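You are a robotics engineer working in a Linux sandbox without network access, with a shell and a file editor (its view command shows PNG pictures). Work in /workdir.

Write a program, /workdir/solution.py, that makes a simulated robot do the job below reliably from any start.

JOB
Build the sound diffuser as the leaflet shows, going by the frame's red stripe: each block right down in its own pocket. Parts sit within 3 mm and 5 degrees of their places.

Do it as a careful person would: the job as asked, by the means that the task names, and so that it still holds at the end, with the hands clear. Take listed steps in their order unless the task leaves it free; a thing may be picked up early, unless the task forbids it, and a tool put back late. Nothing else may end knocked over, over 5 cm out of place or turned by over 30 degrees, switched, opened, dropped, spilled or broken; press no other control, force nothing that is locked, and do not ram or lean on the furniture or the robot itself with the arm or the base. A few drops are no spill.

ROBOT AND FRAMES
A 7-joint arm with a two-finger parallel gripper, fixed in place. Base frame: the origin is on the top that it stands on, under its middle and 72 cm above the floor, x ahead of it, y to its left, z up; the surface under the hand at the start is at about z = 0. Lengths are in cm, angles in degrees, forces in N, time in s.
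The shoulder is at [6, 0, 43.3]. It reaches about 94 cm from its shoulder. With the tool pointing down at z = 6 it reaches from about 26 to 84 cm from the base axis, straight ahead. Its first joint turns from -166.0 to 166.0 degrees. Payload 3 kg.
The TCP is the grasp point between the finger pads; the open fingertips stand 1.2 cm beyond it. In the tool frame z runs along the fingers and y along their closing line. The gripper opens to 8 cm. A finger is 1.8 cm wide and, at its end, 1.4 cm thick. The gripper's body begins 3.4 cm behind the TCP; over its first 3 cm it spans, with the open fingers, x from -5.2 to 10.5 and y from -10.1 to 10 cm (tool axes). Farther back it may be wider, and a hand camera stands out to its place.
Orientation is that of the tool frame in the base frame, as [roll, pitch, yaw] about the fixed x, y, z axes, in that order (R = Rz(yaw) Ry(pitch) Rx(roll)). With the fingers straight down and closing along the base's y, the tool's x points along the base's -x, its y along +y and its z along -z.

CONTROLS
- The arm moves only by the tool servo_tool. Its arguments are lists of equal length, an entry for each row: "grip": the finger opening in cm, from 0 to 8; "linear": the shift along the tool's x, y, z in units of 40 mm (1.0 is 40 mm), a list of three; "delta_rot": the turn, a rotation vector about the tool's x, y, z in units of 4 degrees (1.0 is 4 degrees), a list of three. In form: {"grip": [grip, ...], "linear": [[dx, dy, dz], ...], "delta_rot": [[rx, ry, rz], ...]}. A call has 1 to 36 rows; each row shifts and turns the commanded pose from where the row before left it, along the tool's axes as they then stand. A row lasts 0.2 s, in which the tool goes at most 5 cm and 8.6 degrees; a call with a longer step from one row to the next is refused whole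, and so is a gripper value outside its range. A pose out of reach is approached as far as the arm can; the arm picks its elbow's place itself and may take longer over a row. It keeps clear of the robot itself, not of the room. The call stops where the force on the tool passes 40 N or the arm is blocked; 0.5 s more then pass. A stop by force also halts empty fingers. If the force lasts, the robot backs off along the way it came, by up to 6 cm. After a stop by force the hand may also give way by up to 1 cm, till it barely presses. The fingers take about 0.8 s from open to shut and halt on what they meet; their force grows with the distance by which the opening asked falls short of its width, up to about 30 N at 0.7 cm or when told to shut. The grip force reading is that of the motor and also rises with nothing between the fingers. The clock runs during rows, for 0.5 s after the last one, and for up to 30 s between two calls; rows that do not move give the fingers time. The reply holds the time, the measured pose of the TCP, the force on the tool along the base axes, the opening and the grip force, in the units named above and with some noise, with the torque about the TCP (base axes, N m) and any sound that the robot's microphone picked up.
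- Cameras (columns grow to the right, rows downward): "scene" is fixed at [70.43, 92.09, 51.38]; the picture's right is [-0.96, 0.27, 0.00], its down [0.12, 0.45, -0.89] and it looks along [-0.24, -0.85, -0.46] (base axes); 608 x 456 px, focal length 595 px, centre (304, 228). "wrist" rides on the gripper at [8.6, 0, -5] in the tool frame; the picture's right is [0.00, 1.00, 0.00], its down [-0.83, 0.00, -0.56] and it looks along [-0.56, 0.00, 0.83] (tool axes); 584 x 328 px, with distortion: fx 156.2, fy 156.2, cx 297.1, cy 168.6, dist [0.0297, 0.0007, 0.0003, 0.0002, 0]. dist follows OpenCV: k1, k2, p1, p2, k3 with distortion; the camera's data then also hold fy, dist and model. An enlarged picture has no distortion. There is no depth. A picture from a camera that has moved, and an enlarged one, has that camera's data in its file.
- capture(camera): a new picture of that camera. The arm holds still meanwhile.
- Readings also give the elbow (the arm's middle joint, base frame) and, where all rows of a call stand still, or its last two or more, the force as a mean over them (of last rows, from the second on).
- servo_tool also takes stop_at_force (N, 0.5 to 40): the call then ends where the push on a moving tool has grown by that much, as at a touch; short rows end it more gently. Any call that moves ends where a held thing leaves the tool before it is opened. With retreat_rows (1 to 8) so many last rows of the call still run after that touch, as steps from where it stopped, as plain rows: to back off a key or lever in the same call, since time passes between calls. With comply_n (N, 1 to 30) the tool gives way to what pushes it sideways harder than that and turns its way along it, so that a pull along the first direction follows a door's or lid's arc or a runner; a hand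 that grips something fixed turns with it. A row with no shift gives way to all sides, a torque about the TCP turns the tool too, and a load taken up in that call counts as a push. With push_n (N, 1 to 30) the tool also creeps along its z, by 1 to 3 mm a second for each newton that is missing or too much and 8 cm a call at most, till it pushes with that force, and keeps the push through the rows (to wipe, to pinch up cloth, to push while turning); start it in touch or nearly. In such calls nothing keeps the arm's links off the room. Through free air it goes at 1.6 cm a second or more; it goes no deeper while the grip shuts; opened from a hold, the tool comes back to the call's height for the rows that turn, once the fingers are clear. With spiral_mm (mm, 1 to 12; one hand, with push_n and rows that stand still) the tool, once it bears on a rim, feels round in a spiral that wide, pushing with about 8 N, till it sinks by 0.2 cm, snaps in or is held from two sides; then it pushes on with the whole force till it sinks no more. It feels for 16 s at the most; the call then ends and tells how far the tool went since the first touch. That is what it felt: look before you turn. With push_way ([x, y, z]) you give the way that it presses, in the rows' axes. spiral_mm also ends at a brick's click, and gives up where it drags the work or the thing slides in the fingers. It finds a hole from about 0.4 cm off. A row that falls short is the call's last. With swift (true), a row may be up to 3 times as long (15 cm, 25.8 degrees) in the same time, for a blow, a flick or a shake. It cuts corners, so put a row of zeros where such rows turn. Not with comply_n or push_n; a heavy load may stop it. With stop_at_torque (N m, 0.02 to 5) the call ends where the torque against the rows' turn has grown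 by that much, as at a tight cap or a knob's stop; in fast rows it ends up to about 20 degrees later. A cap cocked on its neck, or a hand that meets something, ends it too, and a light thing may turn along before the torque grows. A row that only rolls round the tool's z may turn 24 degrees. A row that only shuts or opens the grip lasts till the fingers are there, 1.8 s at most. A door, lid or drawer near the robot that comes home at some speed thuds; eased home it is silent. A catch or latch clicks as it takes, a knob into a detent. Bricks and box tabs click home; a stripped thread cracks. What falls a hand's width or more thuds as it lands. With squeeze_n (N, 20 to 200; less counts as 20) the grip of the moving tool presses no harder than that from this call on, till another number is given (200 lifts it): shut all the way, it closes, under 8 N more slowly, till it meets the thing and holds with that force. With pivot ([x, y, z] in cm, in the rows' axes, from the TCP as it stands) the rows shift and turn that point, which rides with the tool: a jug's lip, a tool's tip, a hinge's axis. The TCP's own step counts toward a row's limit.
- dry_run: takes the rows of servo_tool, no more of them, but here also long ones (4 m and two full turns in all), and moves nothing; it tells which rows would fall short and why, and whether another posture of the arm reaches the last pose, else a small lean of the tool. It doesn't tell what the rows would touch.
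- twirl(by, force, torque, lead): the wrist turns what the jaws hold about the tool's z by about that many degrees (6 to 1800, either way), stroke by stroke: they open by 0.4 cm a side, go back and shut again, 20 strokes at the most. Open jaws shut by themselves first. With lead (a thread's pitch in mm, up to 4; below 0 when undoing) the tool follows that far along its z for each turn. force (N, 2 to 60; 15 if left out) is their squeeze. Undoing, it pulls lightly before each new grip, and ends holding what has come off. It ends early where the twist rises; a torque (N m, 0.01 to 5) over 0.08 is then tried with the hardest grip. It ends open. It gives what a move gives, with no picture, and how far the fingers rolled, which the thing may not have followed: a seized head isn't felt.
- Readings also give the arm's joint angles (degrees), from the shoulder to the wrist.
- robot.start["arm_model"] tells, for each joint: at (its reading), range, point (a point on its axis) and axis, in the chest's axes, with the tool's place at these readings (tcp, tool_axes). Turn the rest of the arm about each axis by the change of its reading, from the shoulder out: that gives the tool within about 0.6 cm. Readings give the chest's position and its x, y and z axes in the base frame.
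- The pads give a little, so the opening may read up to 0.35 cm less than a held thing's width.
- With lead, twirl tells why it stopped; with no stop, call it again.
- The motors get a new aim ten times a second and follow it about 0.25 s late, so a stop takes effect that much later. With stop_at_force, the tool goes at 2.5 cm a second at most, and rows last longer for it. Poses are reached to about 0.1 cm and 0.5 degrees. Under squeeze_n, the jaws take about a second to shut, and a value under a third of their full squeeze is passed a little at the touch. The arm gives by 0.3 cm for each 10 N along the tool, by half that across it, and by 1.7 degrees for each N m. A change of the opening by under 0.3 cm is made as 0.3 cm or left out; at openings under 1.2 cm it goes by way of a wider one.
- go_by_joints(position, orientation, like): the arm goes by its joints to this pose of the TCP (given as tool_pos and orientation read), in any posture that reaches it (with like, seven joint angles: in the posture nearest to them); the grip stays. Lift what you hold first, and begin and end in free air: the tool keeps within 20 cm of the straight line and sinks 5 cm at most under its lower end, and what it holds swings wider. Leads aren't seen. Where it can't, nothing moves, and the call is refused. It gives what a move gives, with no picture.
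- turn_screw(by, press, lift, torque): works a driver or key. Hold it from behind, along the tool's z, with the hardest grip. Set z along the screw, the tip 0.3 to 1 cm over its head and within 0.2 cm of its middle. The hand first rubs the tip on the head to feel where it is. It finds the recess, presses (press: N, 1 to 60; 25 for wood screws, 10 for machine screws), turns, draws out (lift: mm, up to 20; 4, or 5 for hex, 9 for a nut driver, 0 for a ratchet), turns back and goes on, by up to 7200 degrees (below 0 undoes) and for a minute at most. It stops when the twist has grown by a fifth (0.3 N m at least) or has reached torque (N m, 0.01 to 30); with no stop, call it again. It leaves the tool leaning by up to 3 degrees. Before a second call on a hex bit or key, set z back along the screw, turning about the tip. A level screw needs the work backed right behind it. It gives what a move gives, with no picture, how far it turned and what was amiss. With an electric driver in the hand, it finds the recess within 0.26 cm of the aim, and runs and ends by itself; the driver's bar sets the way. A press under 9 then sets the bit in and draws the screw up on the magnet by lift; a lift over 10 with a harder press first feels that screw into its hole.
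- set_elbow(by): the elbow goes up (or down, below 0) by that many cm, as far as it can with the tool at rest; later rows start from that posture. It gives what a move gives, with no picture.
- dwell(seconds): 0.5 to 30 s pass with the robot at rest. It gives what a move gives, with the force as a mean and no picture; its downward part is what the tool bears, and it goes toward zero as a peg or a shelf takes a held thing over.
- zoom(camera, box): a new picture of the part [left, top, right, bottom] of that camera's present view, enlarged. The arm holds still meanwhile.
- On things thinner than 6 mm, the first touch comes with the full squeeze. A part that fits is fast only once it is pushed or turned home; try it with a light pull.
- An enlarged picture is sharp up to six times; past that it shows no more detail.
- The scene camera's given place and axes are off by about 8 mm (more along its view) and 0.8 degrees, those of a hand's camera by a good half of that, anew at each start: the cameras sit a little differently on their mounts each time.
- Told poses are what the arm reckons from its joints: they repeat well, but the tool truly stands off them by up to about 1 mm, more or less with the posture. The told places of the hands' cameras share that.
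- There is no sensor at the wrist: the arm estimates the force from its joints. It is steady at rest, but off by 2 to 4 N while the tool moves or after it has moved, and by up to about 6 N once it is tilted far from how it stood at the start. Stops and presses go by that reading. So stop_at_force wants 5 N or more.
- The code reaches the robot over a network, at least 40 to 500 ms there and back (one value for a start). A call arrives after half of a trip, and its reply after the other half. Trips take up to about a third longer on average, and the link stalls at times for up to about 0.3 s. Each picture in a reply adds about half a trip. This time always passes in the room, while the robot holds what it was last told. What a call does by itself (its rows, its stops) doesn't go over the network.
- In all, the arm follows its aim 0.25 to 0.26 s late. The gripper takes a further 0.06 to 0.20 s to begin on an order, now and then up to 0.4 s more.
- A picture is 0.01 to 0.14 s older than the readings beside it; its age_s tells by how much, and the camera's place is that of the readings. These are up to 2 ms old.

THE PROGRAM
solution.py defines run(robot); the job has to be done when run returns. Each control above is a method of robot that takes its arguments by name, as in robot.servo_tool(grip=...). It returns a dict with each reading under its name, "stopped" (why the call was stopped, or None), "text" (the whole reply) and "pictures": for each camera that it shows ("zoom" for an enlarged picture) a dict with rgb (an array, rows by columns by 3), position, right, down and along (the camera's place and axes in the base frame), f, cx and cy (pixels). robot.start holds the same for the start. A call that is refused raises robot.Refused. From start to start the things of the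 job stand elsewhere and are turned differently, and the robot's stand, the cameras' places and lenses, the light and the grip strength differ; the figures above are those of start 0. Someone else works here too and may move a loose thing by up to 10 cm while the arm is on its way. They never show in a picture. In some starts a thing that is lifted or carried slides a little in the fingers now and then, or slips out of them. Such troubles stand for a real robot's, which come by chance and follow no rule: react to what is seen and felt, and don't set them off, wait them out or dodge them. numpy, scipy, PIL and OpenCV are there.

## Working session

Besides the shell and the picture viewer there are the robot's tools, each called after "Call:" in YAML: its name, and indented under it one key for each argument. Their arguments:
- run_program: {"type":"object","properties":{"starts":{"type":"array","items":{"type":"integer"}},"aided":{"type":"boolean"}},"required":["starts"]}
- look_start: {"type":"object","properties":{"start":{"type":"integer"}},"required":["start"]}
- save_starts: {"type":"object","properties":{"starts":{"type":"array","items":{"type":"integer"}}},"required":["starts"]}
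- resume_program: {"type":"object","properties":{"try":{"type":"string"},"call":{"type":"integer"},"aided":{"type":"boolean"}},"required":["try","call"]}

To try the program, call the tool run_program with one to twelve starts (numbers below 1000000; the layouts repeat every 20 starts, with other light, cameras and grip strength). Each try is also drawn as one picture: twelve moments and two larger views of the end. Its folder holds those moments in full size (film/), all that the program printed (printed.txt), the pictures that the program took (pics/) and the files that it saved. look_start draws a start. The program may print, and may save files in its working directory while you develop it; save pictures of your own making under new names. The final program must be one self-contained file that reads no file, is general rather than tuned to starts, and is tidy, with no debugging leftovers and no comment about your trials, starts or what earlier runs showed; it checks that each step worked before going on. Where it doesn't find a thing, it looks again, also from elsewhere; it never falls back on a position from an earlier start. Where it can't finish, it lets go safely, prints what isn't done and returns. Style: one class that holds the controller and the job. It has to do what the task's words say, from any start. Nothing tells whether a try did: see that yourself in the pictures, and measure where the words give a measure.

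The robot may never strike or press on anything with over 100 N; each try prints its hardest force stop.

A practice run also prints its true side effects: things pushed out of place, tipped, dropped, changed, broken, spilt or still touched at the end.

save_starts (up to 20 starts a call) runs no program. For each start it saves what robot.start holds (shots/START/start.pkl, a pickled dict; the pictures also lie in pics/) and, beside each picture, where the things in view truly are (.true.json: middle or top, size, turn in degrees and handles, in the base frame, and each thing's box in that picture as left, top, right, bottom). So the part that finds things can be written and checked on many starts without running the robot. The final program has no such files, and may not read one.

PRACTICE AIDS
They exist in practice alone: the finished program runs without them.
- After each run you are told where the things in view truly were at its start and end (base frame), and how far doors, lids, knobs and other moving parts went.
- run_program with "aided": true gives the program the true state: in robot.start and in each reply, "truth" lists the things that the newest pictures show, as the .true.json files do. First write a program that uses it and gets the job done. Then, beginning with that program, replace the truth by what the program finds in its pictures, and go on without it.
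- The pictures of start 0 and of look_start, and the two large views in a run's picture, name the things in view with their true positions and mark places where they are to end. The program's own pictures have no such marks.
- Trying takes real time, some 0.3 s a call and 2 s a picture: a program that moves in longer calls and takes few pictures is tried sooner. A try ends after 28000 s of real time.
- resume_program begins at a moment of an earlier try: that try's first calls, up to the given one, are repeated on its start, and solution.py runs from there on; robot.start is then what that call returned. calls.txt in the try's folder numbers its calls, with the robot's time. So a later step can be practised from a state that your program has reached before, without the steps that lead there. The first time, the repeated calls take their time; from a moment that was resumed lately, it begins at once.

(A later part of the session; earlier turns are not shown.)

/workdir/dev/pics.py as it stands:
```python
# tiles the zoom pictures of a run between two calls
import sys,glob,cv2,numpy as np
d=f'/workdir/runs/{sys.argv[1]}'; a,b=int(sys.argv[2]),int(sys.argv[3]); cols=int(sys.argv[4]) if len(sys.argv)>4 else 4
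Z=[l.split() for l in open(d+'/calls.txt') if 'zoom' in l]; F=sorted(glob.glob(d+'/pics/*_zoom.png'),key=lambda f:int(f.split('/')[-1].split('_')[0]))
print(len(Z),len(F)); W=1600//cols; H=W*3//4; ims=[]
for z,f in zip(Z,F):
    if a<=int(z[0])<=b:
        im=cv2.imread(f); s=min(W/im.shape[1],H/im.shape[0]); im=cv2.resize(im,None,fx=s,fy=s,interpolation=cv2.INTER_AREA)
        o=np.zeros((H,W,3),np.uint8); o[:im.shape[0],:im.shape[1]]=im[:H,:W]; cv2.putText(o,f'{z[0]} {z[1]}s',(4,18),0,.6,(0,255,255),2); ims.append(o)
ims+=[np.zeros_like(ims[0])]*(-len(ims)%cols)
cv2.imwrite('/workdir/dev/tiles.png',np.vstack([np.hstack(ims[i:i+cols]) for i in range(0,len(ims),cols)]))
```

```bash
cd /workdir; sed -n 960,1542p solution.py | head -c 29500
```

```text
            positions = seed + 1.3 * self.random.normal(size=(count, 3))
            resting = self.frame[2, 3] - TRAY_DEPTH + abs(rotations[:, 2]) @ block_half(kind)
            positions[:, 2] = np.where(np.arange(count) % 3, resting, np.maximum(positions[:, 2], resting))
            found, score = self.search_pose(kind, pose(positions, rotations), views, evidences, steps)
            yield found, score - handicap

    def oddness(self, block):
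        """How unlikely the block's pose is: inside something, afloat, or tilted with nothing to lean on."""
        foot = lowest(block.pose, block.half)
        things = self.standing_boxes() + self.fixtures()
        room = self.gaps((block.pose[None, None], block.half[None]), things)[0]
        propped = any(gap < 0.6 and highest(*thing) > foot + 0.65 for gap, thing in zip(room, things))
        height = foot - self.frame[2, 3] + TABLE_DEPTH
        if room[:len(self.blocks) + 2].min() < -1.2 or height < -0.6:
            return np.inf
        tilted, afloat = abs(block.pose[2, :3]).max() < 0.99, min(room.min(), height) > 0.5
        return 0.2 * (tilted and not propped) + 0.2 * afloat

    def block_at(self, kind, seed, views, evidences):
        """The block that best fits both the colour and the edges round the seed, if there is one."""
        best, best_merit = None, 0.7
        for guess, score in self.guess_poses(kind, seed, views, evidences):
            if score > 0.45:
                block = new_block(kind, guess)
                agreement = self.refine(block, views)
                merit = score + 0.4 * agreement - self.oddness(block)
                if agreement > 0.4 and merit > best_merit:
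                    best, best_merit = block, merit
                if score > 0.78 and agreement > 0.55:
                    break
        return best

    def discover(self, views):
        """Adds the blocks that the views show and that are not known yet."""
        axes = np.arange(8.0, 100), np.arange(-60.0, 75), self.frame[2, 3] - TABLE_DEPTH + np.arange(0.7, 13)
        voxels = np.stack(np.meshgrid(*axes, indexing="ij"), -1)
        pixels = [self.project(view, voxels) for view in views]
        untried = np.ones((len(KINDS),) + voxels.shape[:3])
        untried *= (abs(place(inv(self.leaflet[0]), voxels)) > self.leaflet[1] + 1).any(-1)
        evidences = None
        for _ in range(60):
            lacking = [self.lacking(kind) > 0 for kind in KINDS]
            if not any(lacking):
                return
            if evidences is None:
                evidences = [self.evidence(view, self.blocks) for view in views]
                values = np.array([[sample(layer, at) for layer in evidence]
                                   for evidence, at in zip(evidences, pixels)])
                witnesses = np.maximum((values != 0).sum(0), 2)
                votes = uniform_filter(values.sum(0) / (witnesses + 0.5), (1, 3, 3, 2))
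            votes *= untried * np.reshape(lacking, (-1, 1, 1, 1))
            layer, *at = np.unravel_index(votes.argmax(), votes.shape)
            if votes.max() < 0.3:
                return
            kind, seed = KINDS[layer], voxels[tuple(at)]
            untried[layer] *= norm(voxels - seed, axis=-1) > 2.5
            showing = [index for index, view in enumerate(views) if values[(index, layer, *at)] != 0
                       and self.in_sight(view, seed[None], [self.leaflet])[0]]
            if len(showing) < 2:
                continue
            block = self.block_at(kind, seed, [views[i] for i in showing], [evidences[i] for i in showing])
            if block:
                self.check_seat(block)
                self.blocks.append(block)
                evidences = None

    def lacking(self, kind):
        """How many blocks of the kind are still to be found."""
        return list(self.plan.values()).count(kind) - sum(block.kind == kind for block in self.blocks)

    def seat(self, pocket):
        """The pose of the block that belongs in the pocket, when it is right down in it."""
        return self.frame @ pose(POCKETS[pocket] + (0, 0, HEIGHTS[self.plan[pocket]] / 2))

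    def check_seat(self, block):
        """Notes the pocket that the block is right down in, if there is one.

        A block that fell into a pocket may sit cocked, so only pockets filled by hand count.
        """
        block.pocket = None
        for pocket in self.filled_by_hand:
            seat = self.seat(pocket)
            off = place(inv(seat), block.pose[None, :3, 3])[0]
            down = norm(off[:2]) < 0.6 and off[2] < 0.4 and lean_of(block.pose) < 5
            if down and self.plan[pocket] == block.kind:
                block.pocket, block.pose = pocket, seat

    def forget(self, block):
        self.blocks = [other for other in self.blocks if other is not block]

    def is_there(self, block, views):
        """Whether the views show the block in its place; None if they show too little of it."""
        others = [other for other in self.blocks if other is not block]
        evidences = [self.evidence(view, others) for view in views]
        nudges = pose(flat_grid(*[(-0.2, 0, 0.2)] * 2).reshape(-1, 3))
        scores, shown = self.outline_scores(block.kind, nudges @ block.pose, views, evidences, band=0.4)
        return bool(scores.max() > 0.42) if shown.min() > 0.45 else None

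    def clear_views(self, block, views):
        """Those of the views in which the block is near and little hidden."""
        things = self.standing_boxes(but=block) + [self.leaflet]
        corners = place(block.pose, box_corners(0.8 * block.half))
        return [view for view in views if self.in_sight(view, corners, things).sum() >= 4
                and norm(self.camera(view)[:3, 3] - block.pose[:3, 3]) < 40]

    def review(self, views):
        """Forgets and gives the blocks that the views show to be gone, and fits the others anew."""
        gone = []
        for block in self.blocks:
            clear = self.clear_views(block, views)
            if self.is_there(block, clear) is False:
                self.forget(block)
                gone.append(block)
            elif len(clear) > 1:
                before = block.pose
                if self.refine(block, clear) < 0.6:
                    block.pose = before
                self.check_seat(block)
        return gone

    def views_of(self, spot, count=3):
        """Pictures of the spot's surroundings from several sides."""
        views = []
        for _ in range(count):
            tool = self.viewpoint(spot, 26, [self.camera(view)[:3, 3] for view in views])
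            if tool is not None and self.travel(tool):
                views.append(self.look(spot + box_corners((15, 15, 3))))
        return views

    def survey(self, first=None):
        """Looks at the given spot, then ever farther round it or the frame, until all blocks are known."""
        spots = list(place(self.frame, np.array([(x, y, 0.0) for x, y in SWEEP])))
        if first is not None:
            spots = [first, *sorted(spots, key=lambda spot: norm(spot - first))]
        views = []
        for _ in range(len(SWEEP) + 5):
            new = self.views_of(np.append(spots.pop(0)[:2], self.frame[2, 3] + 1))
            gone = self.review(new)
            views = views[-6:] + new
            if len(views) > 1:
                self.discover(views)
            spots[:0] = [block.pose[:3, 3] for block in gone if self.lacking(block.kind)][:1]
            if not spots or not any(self.lacking(kind) for kind in KINDS):
                return

    # ------------------------------------------------------------------ choosing a move

    def find_parking(self):
        """Finds places where blocks can wait: bare ones before the frame, and where blocks stand now."""
        spots = place(self.frame, flat_grid(np.arange(-34, 35, 2.0), np.arange(-25, -16, 2.0), -TABLE_DEPTH))
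        spots = spots[abs(norm(spots[..., :2], axis=-1) - 57) < 18]
        patch = flat_grid(*[np.linspace(-4, 4, 17)] * 2).reshape(-1, 3)
        patches = spots[:, None] + patch @ self.frame[:3, :3].T
        plain, marked = np.zeros((2, len(spots)), bool)
        for part in np.array_split(spots[np.argsort(spots @ self.frame[:3, 0])], 3):
            for view in self.views_of(part.mean(0), count=1):
                tints = np.float32(tint(cv2.GaussianBlur(view.rgb, (0, 0), 2) / self.white))
                rough = abs(tints[..., 2] - cv2.GaussianBlur(tints[..., 2], (0, 0), 6)) > 0.03
                odd = np.float32(rough | (abs(tints[..., :2]).max(-1) > 0.2))
                seen = self.in_sight(view, patches, self.standing_boxes(), margin=0.8).all(1)
                even = sample(odd, self.project(view, patches)).mean(1) < 0.01
                plain, marked = plain | seen & even, marked | seen & ~even
        feet = [block.pose[:3, 3] - (0, 0, block.half[2]) for block in self.blocks if lean_of(block.pose) < 1]
        self.parking = np.array([*spots[plain & ~marked], *(foot for foot in feet if norm(foot[:2]) < 75)])

    def parking_poses(self, block, tilt=0.0, avoid=()):
        """Poses to set the block down in, with the given tilt, at the best few free places."""
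        taken = [box[:2, 3] for box, _ in self.standing_boxes()] + [self.frame[:2, 3]]
        before_frame = place(inv(self.frame), self.parking)[:, 1]
        merit = -0.15 * abs(before_frame + 17) - 0.1 * abs(norm(self.parking[:, :2], axis=1) - 56)
        for other in avoid:
            merit += 0.5 * np.minimum(norm(self.parking - other.pose[:3, 3], axis=1), 20)
        spots = []
        for _ in range(3):
            apart = norm(np.array(taken)[:, None] - self.parking[:, :2], axis=-1).min(0, initial=10)
            if (apart > 6.5).any():
                spots.append(self.parking[np.where(apart > 6.5, apart + merit, -np.inf).argmax()])
                taken.append(spots[-1][:2])
        rotations = self.frame[:3, :3] @ turn_about(2, np.arange(0, 360, 45.0)) @ turn_about(1, tilt)
        poses = pose(np.reshape(spots, (-1, 1, 3)), rotations).reshape(-1, 4, 4)
        return raised(poses, abs(poses[:, 2, :3]) @ block.half)

    def rate_poses(self, tools, block, opening, floor):
        """What it costs to come down to each tool pose with the block, and which blocks are in the way."""
        others = [other for other in self.blocks if other is not block]
        costs, in_way = np.full(tools.shape[:-2], np.inf), np.zeros(tools.shape[:-2] + (len(others),), bool)
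        able = reachable(tools) & (tools[..., 2, 2] < -0.45)
        tools, floor = tools[able], np.broadcast_to(floor, able.shape)[able]
        poses, halves = self.hand_boxes(tools, opening)
        things = self.fixtures() + self.standing_boxes(but=block)
        lifts = [(kept_off_shoulder(raised(tools, height)) - tools)[:, :3, 3] for height in (0, 3.5, 6.5)]
        fingers_and_hand = ((slice(4), 0.0), (slice(4, None), 0.3))
        room = np.min([self.gaps((pose(lift[:, None]) @ poses[:, part], halves[part]), things, 1.5) - margin
                       for lift in lifts for part, margin in fingers_and_hand], axis=0)
        fixed = len(things) - len(others)
        drift = abs((lifts[1] * tools[:, :3, 1])[:, :2].sum(1))
        free = (room[:, :fixed].min(1) > 0.1) & (lowest(poses, halves).min(1) > floor + 0.75) & (drift < 0.35)
        in_way[able] = room[:, fixed:] < 0.1
        span, bend, roll = posture(tools)
        strain = (np.maximum(span - SPAN_MAX + 1.5, 0) + np.maximum(SPAN_MIN + 1 - span, 0)) / 2
        strain += np.maximum(abs(roll + 45) - 110, 0) / 50 + np.maximum(5 - bend, 0) / 20
        tightness = np.maximum(0.8 - np.where(room < 0.1, 1, room)[:, fixed:].min(1, initial=1), 0)
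        costs[able] = np.where(free, lean_of(tools) / 40 + strain + tightness, np.inf)
        return costs, in_way

    def troubles(self, block, staying):
        """The other blocks, and what it costs to take each of them out of the way."""
        others = [other for other in self.blocks if other is not block]
        fixed = {id(other) for other in staying}
        return others, [1e3 if id(other) in fixed else 12 if other.pocket else 6 for other in others]

    def best_move(self, block, targets, target_costs, staying, precise):
        """The cheapest way to take the block to one of the target poses, with the blocks in its way."""
        others, trouble = self.troubles(block, staying)
        holds, share = grips(block.kind, turning=lean_of(block.pose) > 15)
        alike = block.pose @ SYMMETRIES
        picks, puts = alike[:, None] @ holds, targets[:, None] @ holds
        pick_costs, pick_in_way = self.rate_poses(picks, block, OPEN, lowest(block.pose, block.half))
        put_costs, put_in_way = self.rate_poses(puts, block, SIDE + 0.6, lowest(targets, block.half)[:, None])
        put_in_way |= self.gaps((raised(targets, 1.0)[:, None], block.half[None]),
                                self.standing_boxes(but=block))[:, None] < 0.1
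        pick_costs += self.mishaps(picks)
        if precise:
            # The camera has to see both the held block and the frame.
            rise = np.degrees(np.arcsin(puts[..., 2, 0]))
            put_costs += (np.maximum(-rise - 8, 0) / 5) ** 2 + (np.maximum(rise - 15, 0) / 10) ** 2
        # A block is laid down only so that it can be stood up by the next move.
        standing_up = np.where(abs(lean_of(puts) - 53) < 10, put_costs + put_in_way @ trouble, 20).min(1)
        target_costs = target_costs + np.where(lean_of(targets) > 85, standing_up, 0)
        in_way = pick_in_way[:, None] | put_in_way
        costs = (pick_costs[:, None] + put_costs + target_costs[:, None] + 2 * (1 - share) + in_way @ trouble
                 + abs(posture(picks)[2][:, None] - posture(puts)[2]) / 300)
        if costs.min() >= 1e3:
            return None
        which, target, hold = at = np.unravel_index(costs.argmin(), costs.shape)
        return SimpleNamespace(block=block, start=alike[which], hold=holds[hold], target=targets[target],
                               cost=costs[at], pocket=None, in_way=list(compress(others, in_way[at])))

    def move_to_pocket(self, block, staying):
        """The best way to put the block straight into one of the empty pockets of its kind."""
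        pockets = [pocket for pocket in self.empty_pockets() if self.plan[pocket] == block.kind]
        seats = np.array([self.seat(pocket) for pocket in pockets])
        targets = (seats[:, None] @ QUARTER_TURNS).reshape(-1, 4, 4)
        move = self.best_move(block, targets, 0, staying, precise=True)
        if move:
            move.pocket = pockets[norm(seats[:, :3, 3] - move.target[:3, 3], axis=1).argmin()]
        return move

    def move_to_parking(self, block, staying):
        """A block that lies is stood up, or let go so that it falls upright, or at least laid anew."""
        tilt_costs = {0.0: 5 + 200 * (block.parkings > 0)}
        if lean_of(block.pose) > 15:
            tipping = np.degrees(np.arctan2(SIDE, HEIGHTS[block.kind]))
            tilt_costs = {0.0: 5, 0.35 * tipping: 8, 0.7 * tipping: 10, 90.0: 11 + 10 * block.parkings}
        targets = [self.parking_poses(block, tilt, staying) for tilt in tilt_costs]
        costs = np.add.outer(list(tilt_costs.values()), np.arange(len(targets[0])) // 8 * 0.3).ravel()
        move = None
        if len(costs):
            move = self.best_move(block, np.concatenate(targets), costs, staying, precise=False)
        return move or self.move_by_drag(block, staying)

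    def move_by_drag(self, block, staying):
        """A drag by its top, with the fingers shut, that brings a block to where they can grip it."""
        others, trouble = self.troubles(block, staying)
        floor = lowest(block.pose, block.half)
        top = block.pose[:3, 3] + (0, 0, 1 / (abs(block.pose[2, :3]) / block.half).max())
        heading, lean, ahead = np.array(list(product(
            range(0, 360, 20), (-45, -25, 0, 25, 45, 60), (-0.6, 0.9)))).T
        tips = hand_pose(top, heading, lean) @ pose(np.outer(np.sign(lean), (0.9, 0, 0)) - (0, 0, 1.2))
        holds = grips(block.kind, turning=True)[0]
        best = None
        for angle, length in product(range(0, 360, 45), (4.0, 8.0, 12.0)):
            way = (self.frame[:3, :3] @ turn_about(2, angle))[:, 0]
            slide = pose(np.outer(np.arange(0, length + 1, 2), way))
            path, tools = slide @ block.pose, pose(np.outer(ahead, way)) @ tips
            room = self.gaps((raised(path, 0.3)[:, None], block.half[None]),
                             self.standing_boxes(but=block) + self.fixtures())
            hit = room.min(0) < np.minimum(room[0], 0) - 0.2
            if hit[len(others):].any():
                continue
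            costs, in_way = self.rate_poses(slide @ tools[:, None], block, 0.0, floor)
            in_way = in_way.any(1) | hit[:len(others)]
            picks = (path[-1] @ SYMMETRIES)[:, None] @ holds
            grip_costs, grip_in_way = self.rate_poses(picks, block, OPEN, floor)
            costs = (20 + costs.max(1) + in_way @ trouble + 2 * ahead + length / 3 + self.mishaps(tools)
                     + min((grip_costs + grip_in_way @ trouble).min(), 100)
                     + norm(path[-1, :2, 3] - self.frame[:2, 3]) / 3)
            index = costs.argmin()
            if costs[index] < (best.cost if best else 1e3):
                best = SimpleNamespace(block=block, start=tools[index], hold=None, target=path[-1],
                                       cost=costs[index], pocket=None,
                                       in_way=list(compress(others, in_way[index])))
        return best

    def mishaps(self, tools):
        """The added cost of tool poses that are like those from which a move went wrong."""
        return sum(3 * ((norm(tools[..., :3, 3] - tool[:3, 3], axis=-1) < 1.5)
                        & (norm(turn_between(tools, tool), axis=-1) < 25)) for tool in self.blocked)

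    def free_move(self, options, staying=()):
        """The best move of the options, or one that clears its way. An option is a planner and a block."""
        staying = list(staying)
        while True:
            moves = [planner(block, staying) for planner, block in options]
            move = min(filter(None, moves), key=lambda move: move.cost, default=None)
            if move is None or not move.in_way:
                return move
            clearing = self.free_move([(self.move_to_parking, other) for other in move.in_way],
                                      staying + [move.block])
            if clearing:
                move.block.urgent |= clearing.block.pocket is not None
                return clearing
            staying += move.in_way

    def next_move(self, kind):
        """The move that best gets a block of the kind nearer to its pocket.

        Strays on the frame go first, and so do blocks for whose sake a pocket was emptied.
        """
        loose = [block for block in self.blocks if block.pocket is None]
        strays = [block for block in loose if block.urgent
                  or (abs(place(inv(self.frame), block.pose[None, :3, 3])[0, :2]) < FRAME_HALF + 1).all()]
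        for blocks in (strays, [block for block in loose if block.kind == kind]):
            move = self.free_move([(self.move_to_parking, block) for block in blocks]
                                  + [(self.move_to_pocket, block) for block in blocks if block.kind == kind])
            if move:
                return move
        return None

    # ------------------------------------------------------------------ making a move

    def hover_over(self, tool, height):
        """The pose straight above the tool pose in which the hand is higher than the given height."""
        poses, halves = self.hand_boxes(tool[None], OPEN)
        return kept_off_shoulder(raised(tool, max(height - lowest(poses, halves).min(), 0)))

    def rise(self):
        above = self.hover_over(self.tool, BLOCK_TOPS + 2.5)
        self.follow(kept_off_shoulder(line(self.tool, above, step=2.0)))

    def look_for(self, *blocks):
        """Finds the blocks anew, first where they were last known to be."""
        for block in blocks:
            self.forget(block)
        self.survey(blocks[0].pose[:3, 3])

    def holding(self):
        return abs(self.reading["width"] - SIDE) < 0.4

    def take(self, move):
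        """Looks at the block once more and takes it. Tells whether it is in the hand."""
        block = move.block
        self.opening = OPEN
        height = max(highest(block.pose, block.half) + 3, BLOCK_TOPS + 2)
        if not self.travel(self.hover_over(move.start @ move.hold, height)):
            self.blocked.append(move.start @ move.hold)
            return False
        view = self.look()
        block.pose = move.start
        agreement = self.refine(block, [view], loose=0.4, sinking=0.04)
        doubted = [other for other in self.blocks if other.pocket is None
                   and norm(other.pose[:2, 3] - block.pose[:2, 3]) < 16
                   and (other is block and agreement < 0.45
                        or self.is_there(other, self.clear_views(other, [view])) is False)
                   and all(norm(other.pose[:3, 3] - spot) > 0.6 for spot in self.rechecked)]
        if doubted:
            self.rechecked += [other.pose[:3, 3] for other in doubted]
            self.look_for(*doubted)
            return False
        grasp = block.pose @ move.hold
        self.follow(kept_off_shoulder(line(self.tool, self.hover_over(grasp, self.tool[2, 3] - 2), step=1.0)))
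        self.feel_to(grasp)
        if norm(self.tool[:3, 3] - grasp[:3, 3]) < 0.4:
            self.set_fingers(0)
            if self.holding():
                block.in_hand = centred(inv(self.tool) @ block.pose)
                block.pocket, block.urgent, self.held, self.rechecked = None, False, block, []
                self.filled_by_hand &= {other.pocket for other in self.blocks}
                return True
        self.blocked.append(grasp)
        self.set_fingers(OPEN)
        self.rise()
        self.look_for(block)
        return False

    def measure_hold(self, view):
        """Finds how the block sits in the fingers, as it may have slid. Tells whether that was seen."""
        block = self.held
        expected = view.tool @ block.in_hand
        evidences = [self.evidence(view, [other for other in self.blocks if other is not block])]
        guesses = [*raised(expected, -np.array([0.0, 0.5, 1.0, 1.7])),
                   self.search_pose(block.kind, expected[None].repeat(20, 0), [view], evidences,
                                    (0.35, 0, 0.5, 0, 5, 0))[0]]
        best = 0.25
        for guess in guesses:
            fitted, agreement = self.align(guess, self.block_edge_finder(block), [view],
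                                           (0.25, 0.1, 0.3, 1, 3, 1), (0.45, 0.3, 0.2, 0.12, 0.08))
            slid, turned = norm((fitted - expected)[:3, 3]), norm(turn_between(expected, fitted))
            merit = agreement - slid / 8 - turned / 80
            if merit > best + 0.08:
                best, block.in_hand = merit, inv(view.tool) @ fitted
        return best > 0.25

    def aim(self, move):
        """Carries the block over its target and looks. Gives the tool pose that sets it down."""
        block = self.held
        near = [highest(box, half) for box, half in self.standing_boxes()
                if norm(box[:2, 3] - move.target[:2, 3]) < 12]
        clear = max(near + [self.frame[2, 3] + FRAME_TOP]) + 2.0 - lowest(move.target, block.half)
        for _ in range(3):
            goal = move.target @ inv(block.in_hand)
            if not self.travel(raised(goal, clear)) or not self.holding():
                return None
            view = self.look(place(self.tool @ block.in_hand, box_corners(block.half + 0.8)))
            if not self.measure_hold(view) and move.pocket:
                return None
            if move.pocket:
                view = self.look(self.frame_outline(1))
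                frame, agreement = self.align(self.frame, self.measure_frame, [view],
                                              (0.1, 0.1, 1e-3, 1e-3, 1e-3, 0.4), (0.4, 0.25, 0.15, 0.12))
                if agreement > 0.5:
                    move.target, self.frame = frame @ inv(self.frame) @ move.target, frame
            new_goal = move.target @ inv(block.in_hand)
            if not reachable(new_goal) or self.gaps(self.hand_boxes(new_goal[None], SIDE + 0.4),
                                                    self.fixtures() + self.standing_boxes()).min() < -0.1:
                return None
            if norm(turn_between(goal, new_goal)) < 4 and norm(goal[:3, 3] - new_goal[:3, 3]) < 0.8:
                break
        return new_goal

    def insert(self, move):
        """Lowers the block into its pocket, feeling round if it meets the rim. Tells whether it is down."""
        for _ in range(2):
            goal = self.aim(move)
            if goal is None:
                return False
            height = self.tool[2, 3] - goal[2, 3]
            if not self.feel_to(raised(goal, height - 0.8), raised(goal, FRAME_TOP + 0.8)):
                self.feel_to(raised(goal, FRAME_TOP + 0.3), raised(goal, -1.0), step=0.2)
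            if self.holding() and 0.25 < self.tool[2, 3] - goal[2, 3] < FRAME_TOP + 0.4:
                self.follow([self.tool] * 10, push_n=10, push_way=self.downward(), spiral_mm=3)
            if not self.holding():
                return False
            if self.tool[2, 3] - goal[2, 3] < 0.3:
                return True
        return False

    def park(self, move):
        """Sets the block down on the table. Tells whether the table was felt."""
        goal = self.aim(move)
        if goal is None:
            return False
        touched = not self.feel_to(raised(goal, 2.0)) and self.feel_to(raised(goal, -2.0), force=6, step=0.2)
        if not touched and self.holding():
            self.parking = self.parking[norm(self.parking[:, :2] - move.target[:2, 3], axis=1) > 6]
        return touched and self.holding()

    def let_go(self):
        """Opens the fingers just enough to free the block, and rises clear of it."""
        block, self.held = self.held, None
        block.pose = self.tool @ block.in_hand
        self.set_fingers(SIDE + 0.7)
        self.rise()

    def put_aside(self):
        """Sets the held block down anywhere safe, however it sits in the fingers."""
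        block = self.held
        for _ in range(3):
            if not self.holding():
                return
            targets = np.concatenate([self.parking_poses(block, tilt) for tilt in (0.0, 90.0)])
            targets = (targets[:, None] @ SYMMETRIES).reshape(-1, 4, 4)
            tools = targets @ inv(block.in_hand)
            costs, in_way = self.rate_poses(tools, block, SIDE + 0.6, lowest(targets, block.half))
            costs += np.where(in_way.any(1), np.inf, lean_of(targets) / 30 + self.mishaps(tools))
            costs += abs(posture(tools)[2] - posture(self.tool)[2]) / 300
            if not np.isfinite(costs).any():
                break
            self.blocked.append(tools[costs.argmin()])
            if self.park(SimpleNamespace(target=targets[costs.argmin()], pocket=None)):
                return
        # Failing that, it goes back where it came from, or down as it is over a free place.
        goals = [raised(block.pose @ inv(block.in_hand), 2.0)]
        goals += [pose((target - self.tool)[:3, 3] * (1, 1, 0)) @ self.tool
                  for target in self.parking_poses(block)[::8]]
        for goal in goals:
            if not self.holding() or self.room(goal[None])[0] > 0 and self.travel(goal):
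                break
        if self.holding():
            height = lowest(self.tool @ block.in_hand, block.half) - self.frame[2, 3] + TABLE_DEPTH
            self.feel_to(raised(self.tool, -height - 0.5), force=6, step=0.3)

    def drag(self, move):
        """Comes down on the block with the fingers shut, and slides it along under a light press."""
        self.blocked.append(move.start)
        self.opening = 0.0
        if (self.travel(self.hover_over(move.start, BLOCK_TOPS + 2))
                and self.feel_to(raised(move.start, 1.0), raised(move.start, -0.8), force=5, step=0.3)
                and abs(self.tool[2, 3] - move.start[2, 3]) < 1.0):
            end = pose(move.target[:3, 3] - move.block.pose[:3, 3]) @ self.tool
            self.follow(line(self.tool, end, step=0.5), push_n=8, push_way=self.downward())
            move.block.pose = move.target
        self.rise()
        self.look_for(move.block)

    def make_move(self, move):
        """Takes a block to its pocket or to a parking place, and checks where it ended."""
        block = move.block
        if move.hold is None:
            self.drag(move)
            return
        if not self.take(move):
            return
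        done = self.insert(move) if move.pocket else self.park(move)
        if not done:
            self.put_aside()
        elif move.pocket:
            self.filled_by_hand.add(move.pocket)
        self.let_go()
        if done and abs(block.pose[2, 3] - move.target[2, 3]) < 0.45 and not 5 < lean_of(move.target) < 85:
            block.pose, block.parkings = move.target, 0 if move.pocket else block.parkings + 1
            view = self.look(place(block.pose, box_corners(block.half + 3)))
            agreement = self.refine(block, [view], *((0.06, 0.6) if move.pocket else (0.4, 0.1
```

```bash
cd /workdir; sed -n '/^    def make_move/,$p' solution.py; sed -n '/def spot_frame/,/def calibrate/p' solution.py
```

```text
    def make_move(self, move):
        """Takes a block to its pocket or to a parking place, and checks where it ended."""
        block = move.block
        if move.hold is None:
            self.drag(move)
            return
        if not self.take(move):
            return
        done = self.insert(move) if move.pocket else self.park(move)
        if not done:
            self.put_aside()
        elif move.pocket:
            self.filled_by_hand.add(move.pocket)
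        self.let_go()
        if done and abs(block.pose[2, 3] - move.target[2, 3]) < 0.45 and not 5 < lean_of(move.target) < 85:
            block.pose, block.parkings = move.target, 0 if move.pocket else block.parkings + 1
            view = self.look(place(block.pose, box_corners(block.half + 3)))
            agreement = self.refine(block, [view], *((0.06, 0.6) if move.pocket else (0.4, 0.15)))
            self.check_seat(block)
            fits = agreement > (0.6 if move.pocket else 0.35) and block.pocket == move.pocket
            if fits and self.is_there(block, [view]) is not False:
                return
        self.look_for(block)

    # ------------------------------------------------------------------ the job

    def empty_pockets(self):
        filled = [block.pocket for block in self.blocks]
        return [pocket for pocket in self.plan if pocket not in filled]

    def prepare(self):
        """Finds the frame, the plan, the blocks and places to set blocks aside."""
        first_view = self.find_frame()
        self.read_leaflet()
        self.calibrate([first_view])
        self.survey()
        self.find_parking()

    def build(self):
        """Follows the leaflet's steps, lowest blocks first, and checks the whole at the end."""
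        searches = dict.fromkeys(KINDS, 0)
        for _ in range(MOST_MOVES):
            if not self.empty_pockets():
                self.survey(self.frame[:3, 3])
                if not self.empty_pockets():
                    return
            for kind in sorted({self.plan[pocket] for pocket in self.empty_pockets()}, key=KINDS.index):
                move = self.next_move(kind)
                if move:
                    self.make_move(move)
                    break
                if searches[kind] < 2:
                    searches[kind] += 1
                    self.blocks = [block for block in self.blocks if block.pocket]
                    self.survey()
                    break
            else:
                raise RuntimeError("the last blocks cannot be found or reached")
        raise RuntimeError("too many moves went wrong")

    def run(self):
        """Does the job. Where it cannot, it sets down what it holds and tells what is left."""
        try:
            self.prepare()
            self.build()
            print("The diffuser is built.")
        except (RuntimeError, self.robot.Refused) as trouble:
            if self.held:
                with suppress(self.robot.Refused):
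                    self.put_aside()
                    self.let_go()
            empty = [f"{self.plan[pocket]} in row {pocket[0] + 1}, column {pocket[1] + 1}"
                     for pocket in self.empty_pockets()]
            print(f"Not finished: {trouble}. Not in place: {'; '.join(empty) or 'all blocks'}.")


def run(robot):
    DiffuserBuilder(robot).run()
    def spot_frame(self, view):
        """The frame's rough pose: a pale rim with a red stripe, in the view laid flat."""
        cell, level = 0.4, 3.0
        ground = flat_grid(np.arange(0, 100, cell), np.arange(-85, 85, cell), level)
        rgb = sample(view.rgb, self.project(view, ground))
        pale, red = np.sqrt(rgb.min(-1) / 255), redness(rgb)
        patch = flat_grid(*[np.arange(-42, 43) * cell] * 2)

        def contrast(image, here, there):
            kernel = (here / here.sum() - there / there.sum()).astype(np.float32)
            return np.tanh(np.maximum(cv2.filter2D(image, -1, kernel), 0) / 0.2)

        best = (-1.0, None)
        for heading in np.arange(0, 360, 4.0):
            local = (patch @ turn_about(2, heading))[..., :2]
            beyond = abs(local) - FRAME_HALF
            stripe = ((local > STRIPE[0]) & (local < STRIPE[1])).all(-1)
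            rim, border = abs(beyond.max(-1) + 0.6) < 0.6, abs(beyond.max(-1) - 1.0) < 0.8
            score = contrast(red, stripe, beyond.max(-1) < 2) ** 2
            for axis, sign in product((0, 1), (-1, 1)):
                side = (beyond.argmax(-1) == axis) & (sign * local[..., axis] > 0)
                score *= contrast(pale, rim & side & ~stripe, border & side)
            at = np.unravel_index(score.argmax(), score.shape)
            if score[at] > best[0]:
                best = (score[at], pose(ground[at] - (0, 0, FRAME_TOP), turn_about(2, heading)))
        return best[1]

    def stripe_redness(self, view, frame):
        stripe = flat_grid(np.linspace(-3, 3, 13), (-8.8, -8.6, -8.4), FRAME_TOP)
        return np.median(redness(sample(view.rgb, self.project(view, place(frame, stripe)))))

    def frame_outline(self, margin):
        return place(self.frame, box_corners((*(FRAME_HALF + margin), 1.0)))

    def find_frame(self):
        """Finds the frame with the hand's camera, first where the fixed camera suggests it."""
        scene = self.make_view(self.robot.start["pictures"]["scene"], on_hand=False)
        spots = [self.spot_frame(scene)[:3, 3]]
        spots += [(50 * np.cos(a), 50 * np.sin(a), 0) for a in np.radians([0, 35, -35, 70, -70])]
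        for spot in spots:
            above = self.viewpoint(np.array(spot), 36, leans=(0.0,))
            if above is None or not self.travel(above):
                continue
            self.frame = self.spot_frame(self.look())
            view = self.look(self.frame_outline(3))
            self.frame, agreement = self.align(self.frame, self.measure_frame, [view],
                                               (1, 1, 2, 1e-3, 1e-3, 4), (1.2, 1.0, 0.7, 0.4, 0.3))
            sides = [self.frame, self.frame @ pose(rotation=turn_about(2, 180))]
            red = [self.stripe_redness(view, side) for side in sides]
            if agreement > 0.55 and max(red) > min(red) + 0.1:
                self.frame = sides[np.argmax(red)]
                return view
            self.frame = None
        raise RuntimeError("the frame was not found")

    def calibrate(self, views):
```

```bash
cd /workdir/dev; python pics.py 028_start128 50 215 7; sed -n 50,215p ../runs/028_start128/calls.txt | awk '{printf "%s:%s:%s  ", $1,$2,substr($4,1,2)} END{print ""}'
```

```text
163 163
50:115.4:se  51:115.6:zo  52:121.5:se  53:121.7:zo  54:123.2:se  55:127.3:se  56:128.9:se  57:134.7:se  58:134.9:zo  59:137.5:se  60:141.0:se  61:142.2:se  62:144.1:se  63:144.3:zo  64:149.6:se  65:149.8:zo  66:151.1:se  67:155.6:se  68:157.4:se  69:162.6:se  70:162.8:zo  71:163.4:zo  72:165.8:se  73:168.8:se  74:170.5:se  75:172.2:se  76:172.4:zo  77:178.3:se  78:178.6:zo  79:179.8:se  80:182.8:se  81:184.4:se  82:190.5:se  83:190.8:zo  84:194.0:se  85:197.2:se  86:198.9:se  87:200.4:se  88:200.6:zo  89:205.5:se  90:205.7:zo  91:207.1:se  92:211.6:se  93:212.9:se  94:218.5:se  95:218.7:zo  96:219.3:zo  97:221.5:se  98:224.5:se  99:225.7:se  100:227.4:se  101:227.6:zo  102:232.2:se  103:232.5:zo  104:233.9:se  105:236.8:se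  106:238.2:se  107:243.1:se  108:243.3:zo  109:246.6:se  110:249.8:se  111:251.4:se  112:252.9:se  113:253.1:zo  114:258.5:se  115:258.7:zo  116:260.1:se  117:263.4:se  118:265.2:se  119:271.0:se  120:271.2:zo  121:275.9:se  122:279.4:se  123:280.6:se  124:282.3:se  125:282.5:zo  126:287.8:se  127:288.0:zo  128:289.3:se  129:293.9:se  130:295.5:se  131:300.8:se  132:301.0:zo  133:301.8:zo  134:305.7:se  135:308.8:se  136:310.0:se  137:311.7:se  138:311.9:zo  139:314.0:se  140:318.8:se  141:319.0:zo  142:320.4:se  143:323.7:se  144:325.6:se  145:329.8:se  146:330.0:zo  147:334.9:se  148:338.1:se  149:339.3:se  150:341.0:se  151:341.2:zo  152:345.6:se  153:345.8:zo  154:347.2:se  155:350.1:se  156:351.4:se  157:358.0:se  158:358.2:zo  159:363.1:se  160:366.3:se  161:367.9:se  162:369.5:se  163:369.7:zo  164:372.6:se  165:377.9:se  166:378.1:zo  167:379.4:se  168:384.1:se  169:385.7:se  170:391.3:se  171:391.5:zo  172:392.3:zo  173:395.7:se  174:398.9:se  175:400.0:se  176:401.7:se  177:401.9:zo  178:409.0:se  179:409.2:zo  180:410.6:se  181:414.8:se  182:416.4:se  183:420.9:se  184:421.2:zo  185:421.9:zo  186:425.9:se  187:428.3:se  188:446.3:se  189:447.8:se  190:449.6:se  191:449.8:zo  192:454.7:se  193:454.9:zo  194:456.2:se  195:460.5:se  196:462.4:se  197:467.6:se  198:467.8:zo  199:468.4:zo  200:471.5:se  201:474.7:se  202:475.8:se  203:477.4:se  204:477.6:zo  205:483.5:se  206:483.7:zo  207:485.0:se  208:489.4:se  209:490.7:se  210:497.0:se  211:497.2:zo  212:497.8:zo  213:500.2:se  214:503.5:se  215:505.2:se  
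```

View /workdir/dev/tiles.png

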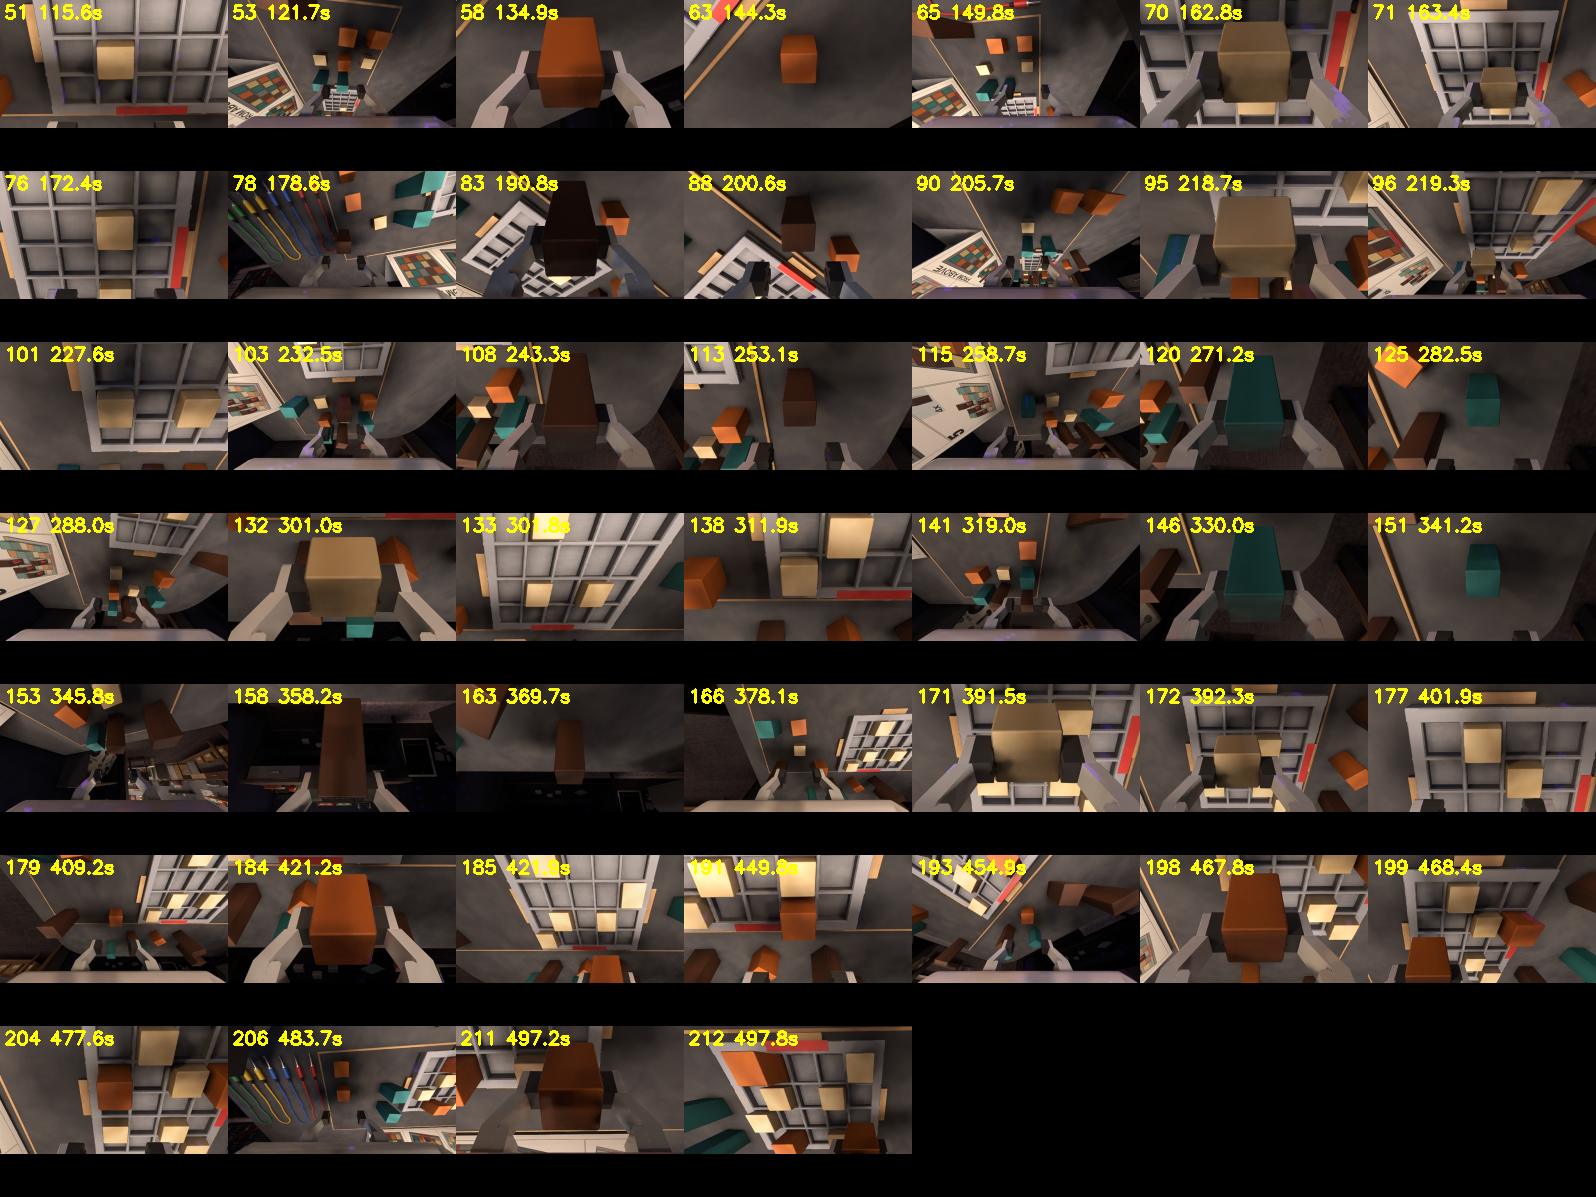

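```bash
cd /workdir/dev; python pics.py 028_start128 405 411 2; cp tiles.png t_a.png; python pics.py 028_start128 445 543 6; cp tiles.png t_b.png
```

```text
163 163
163 163
```

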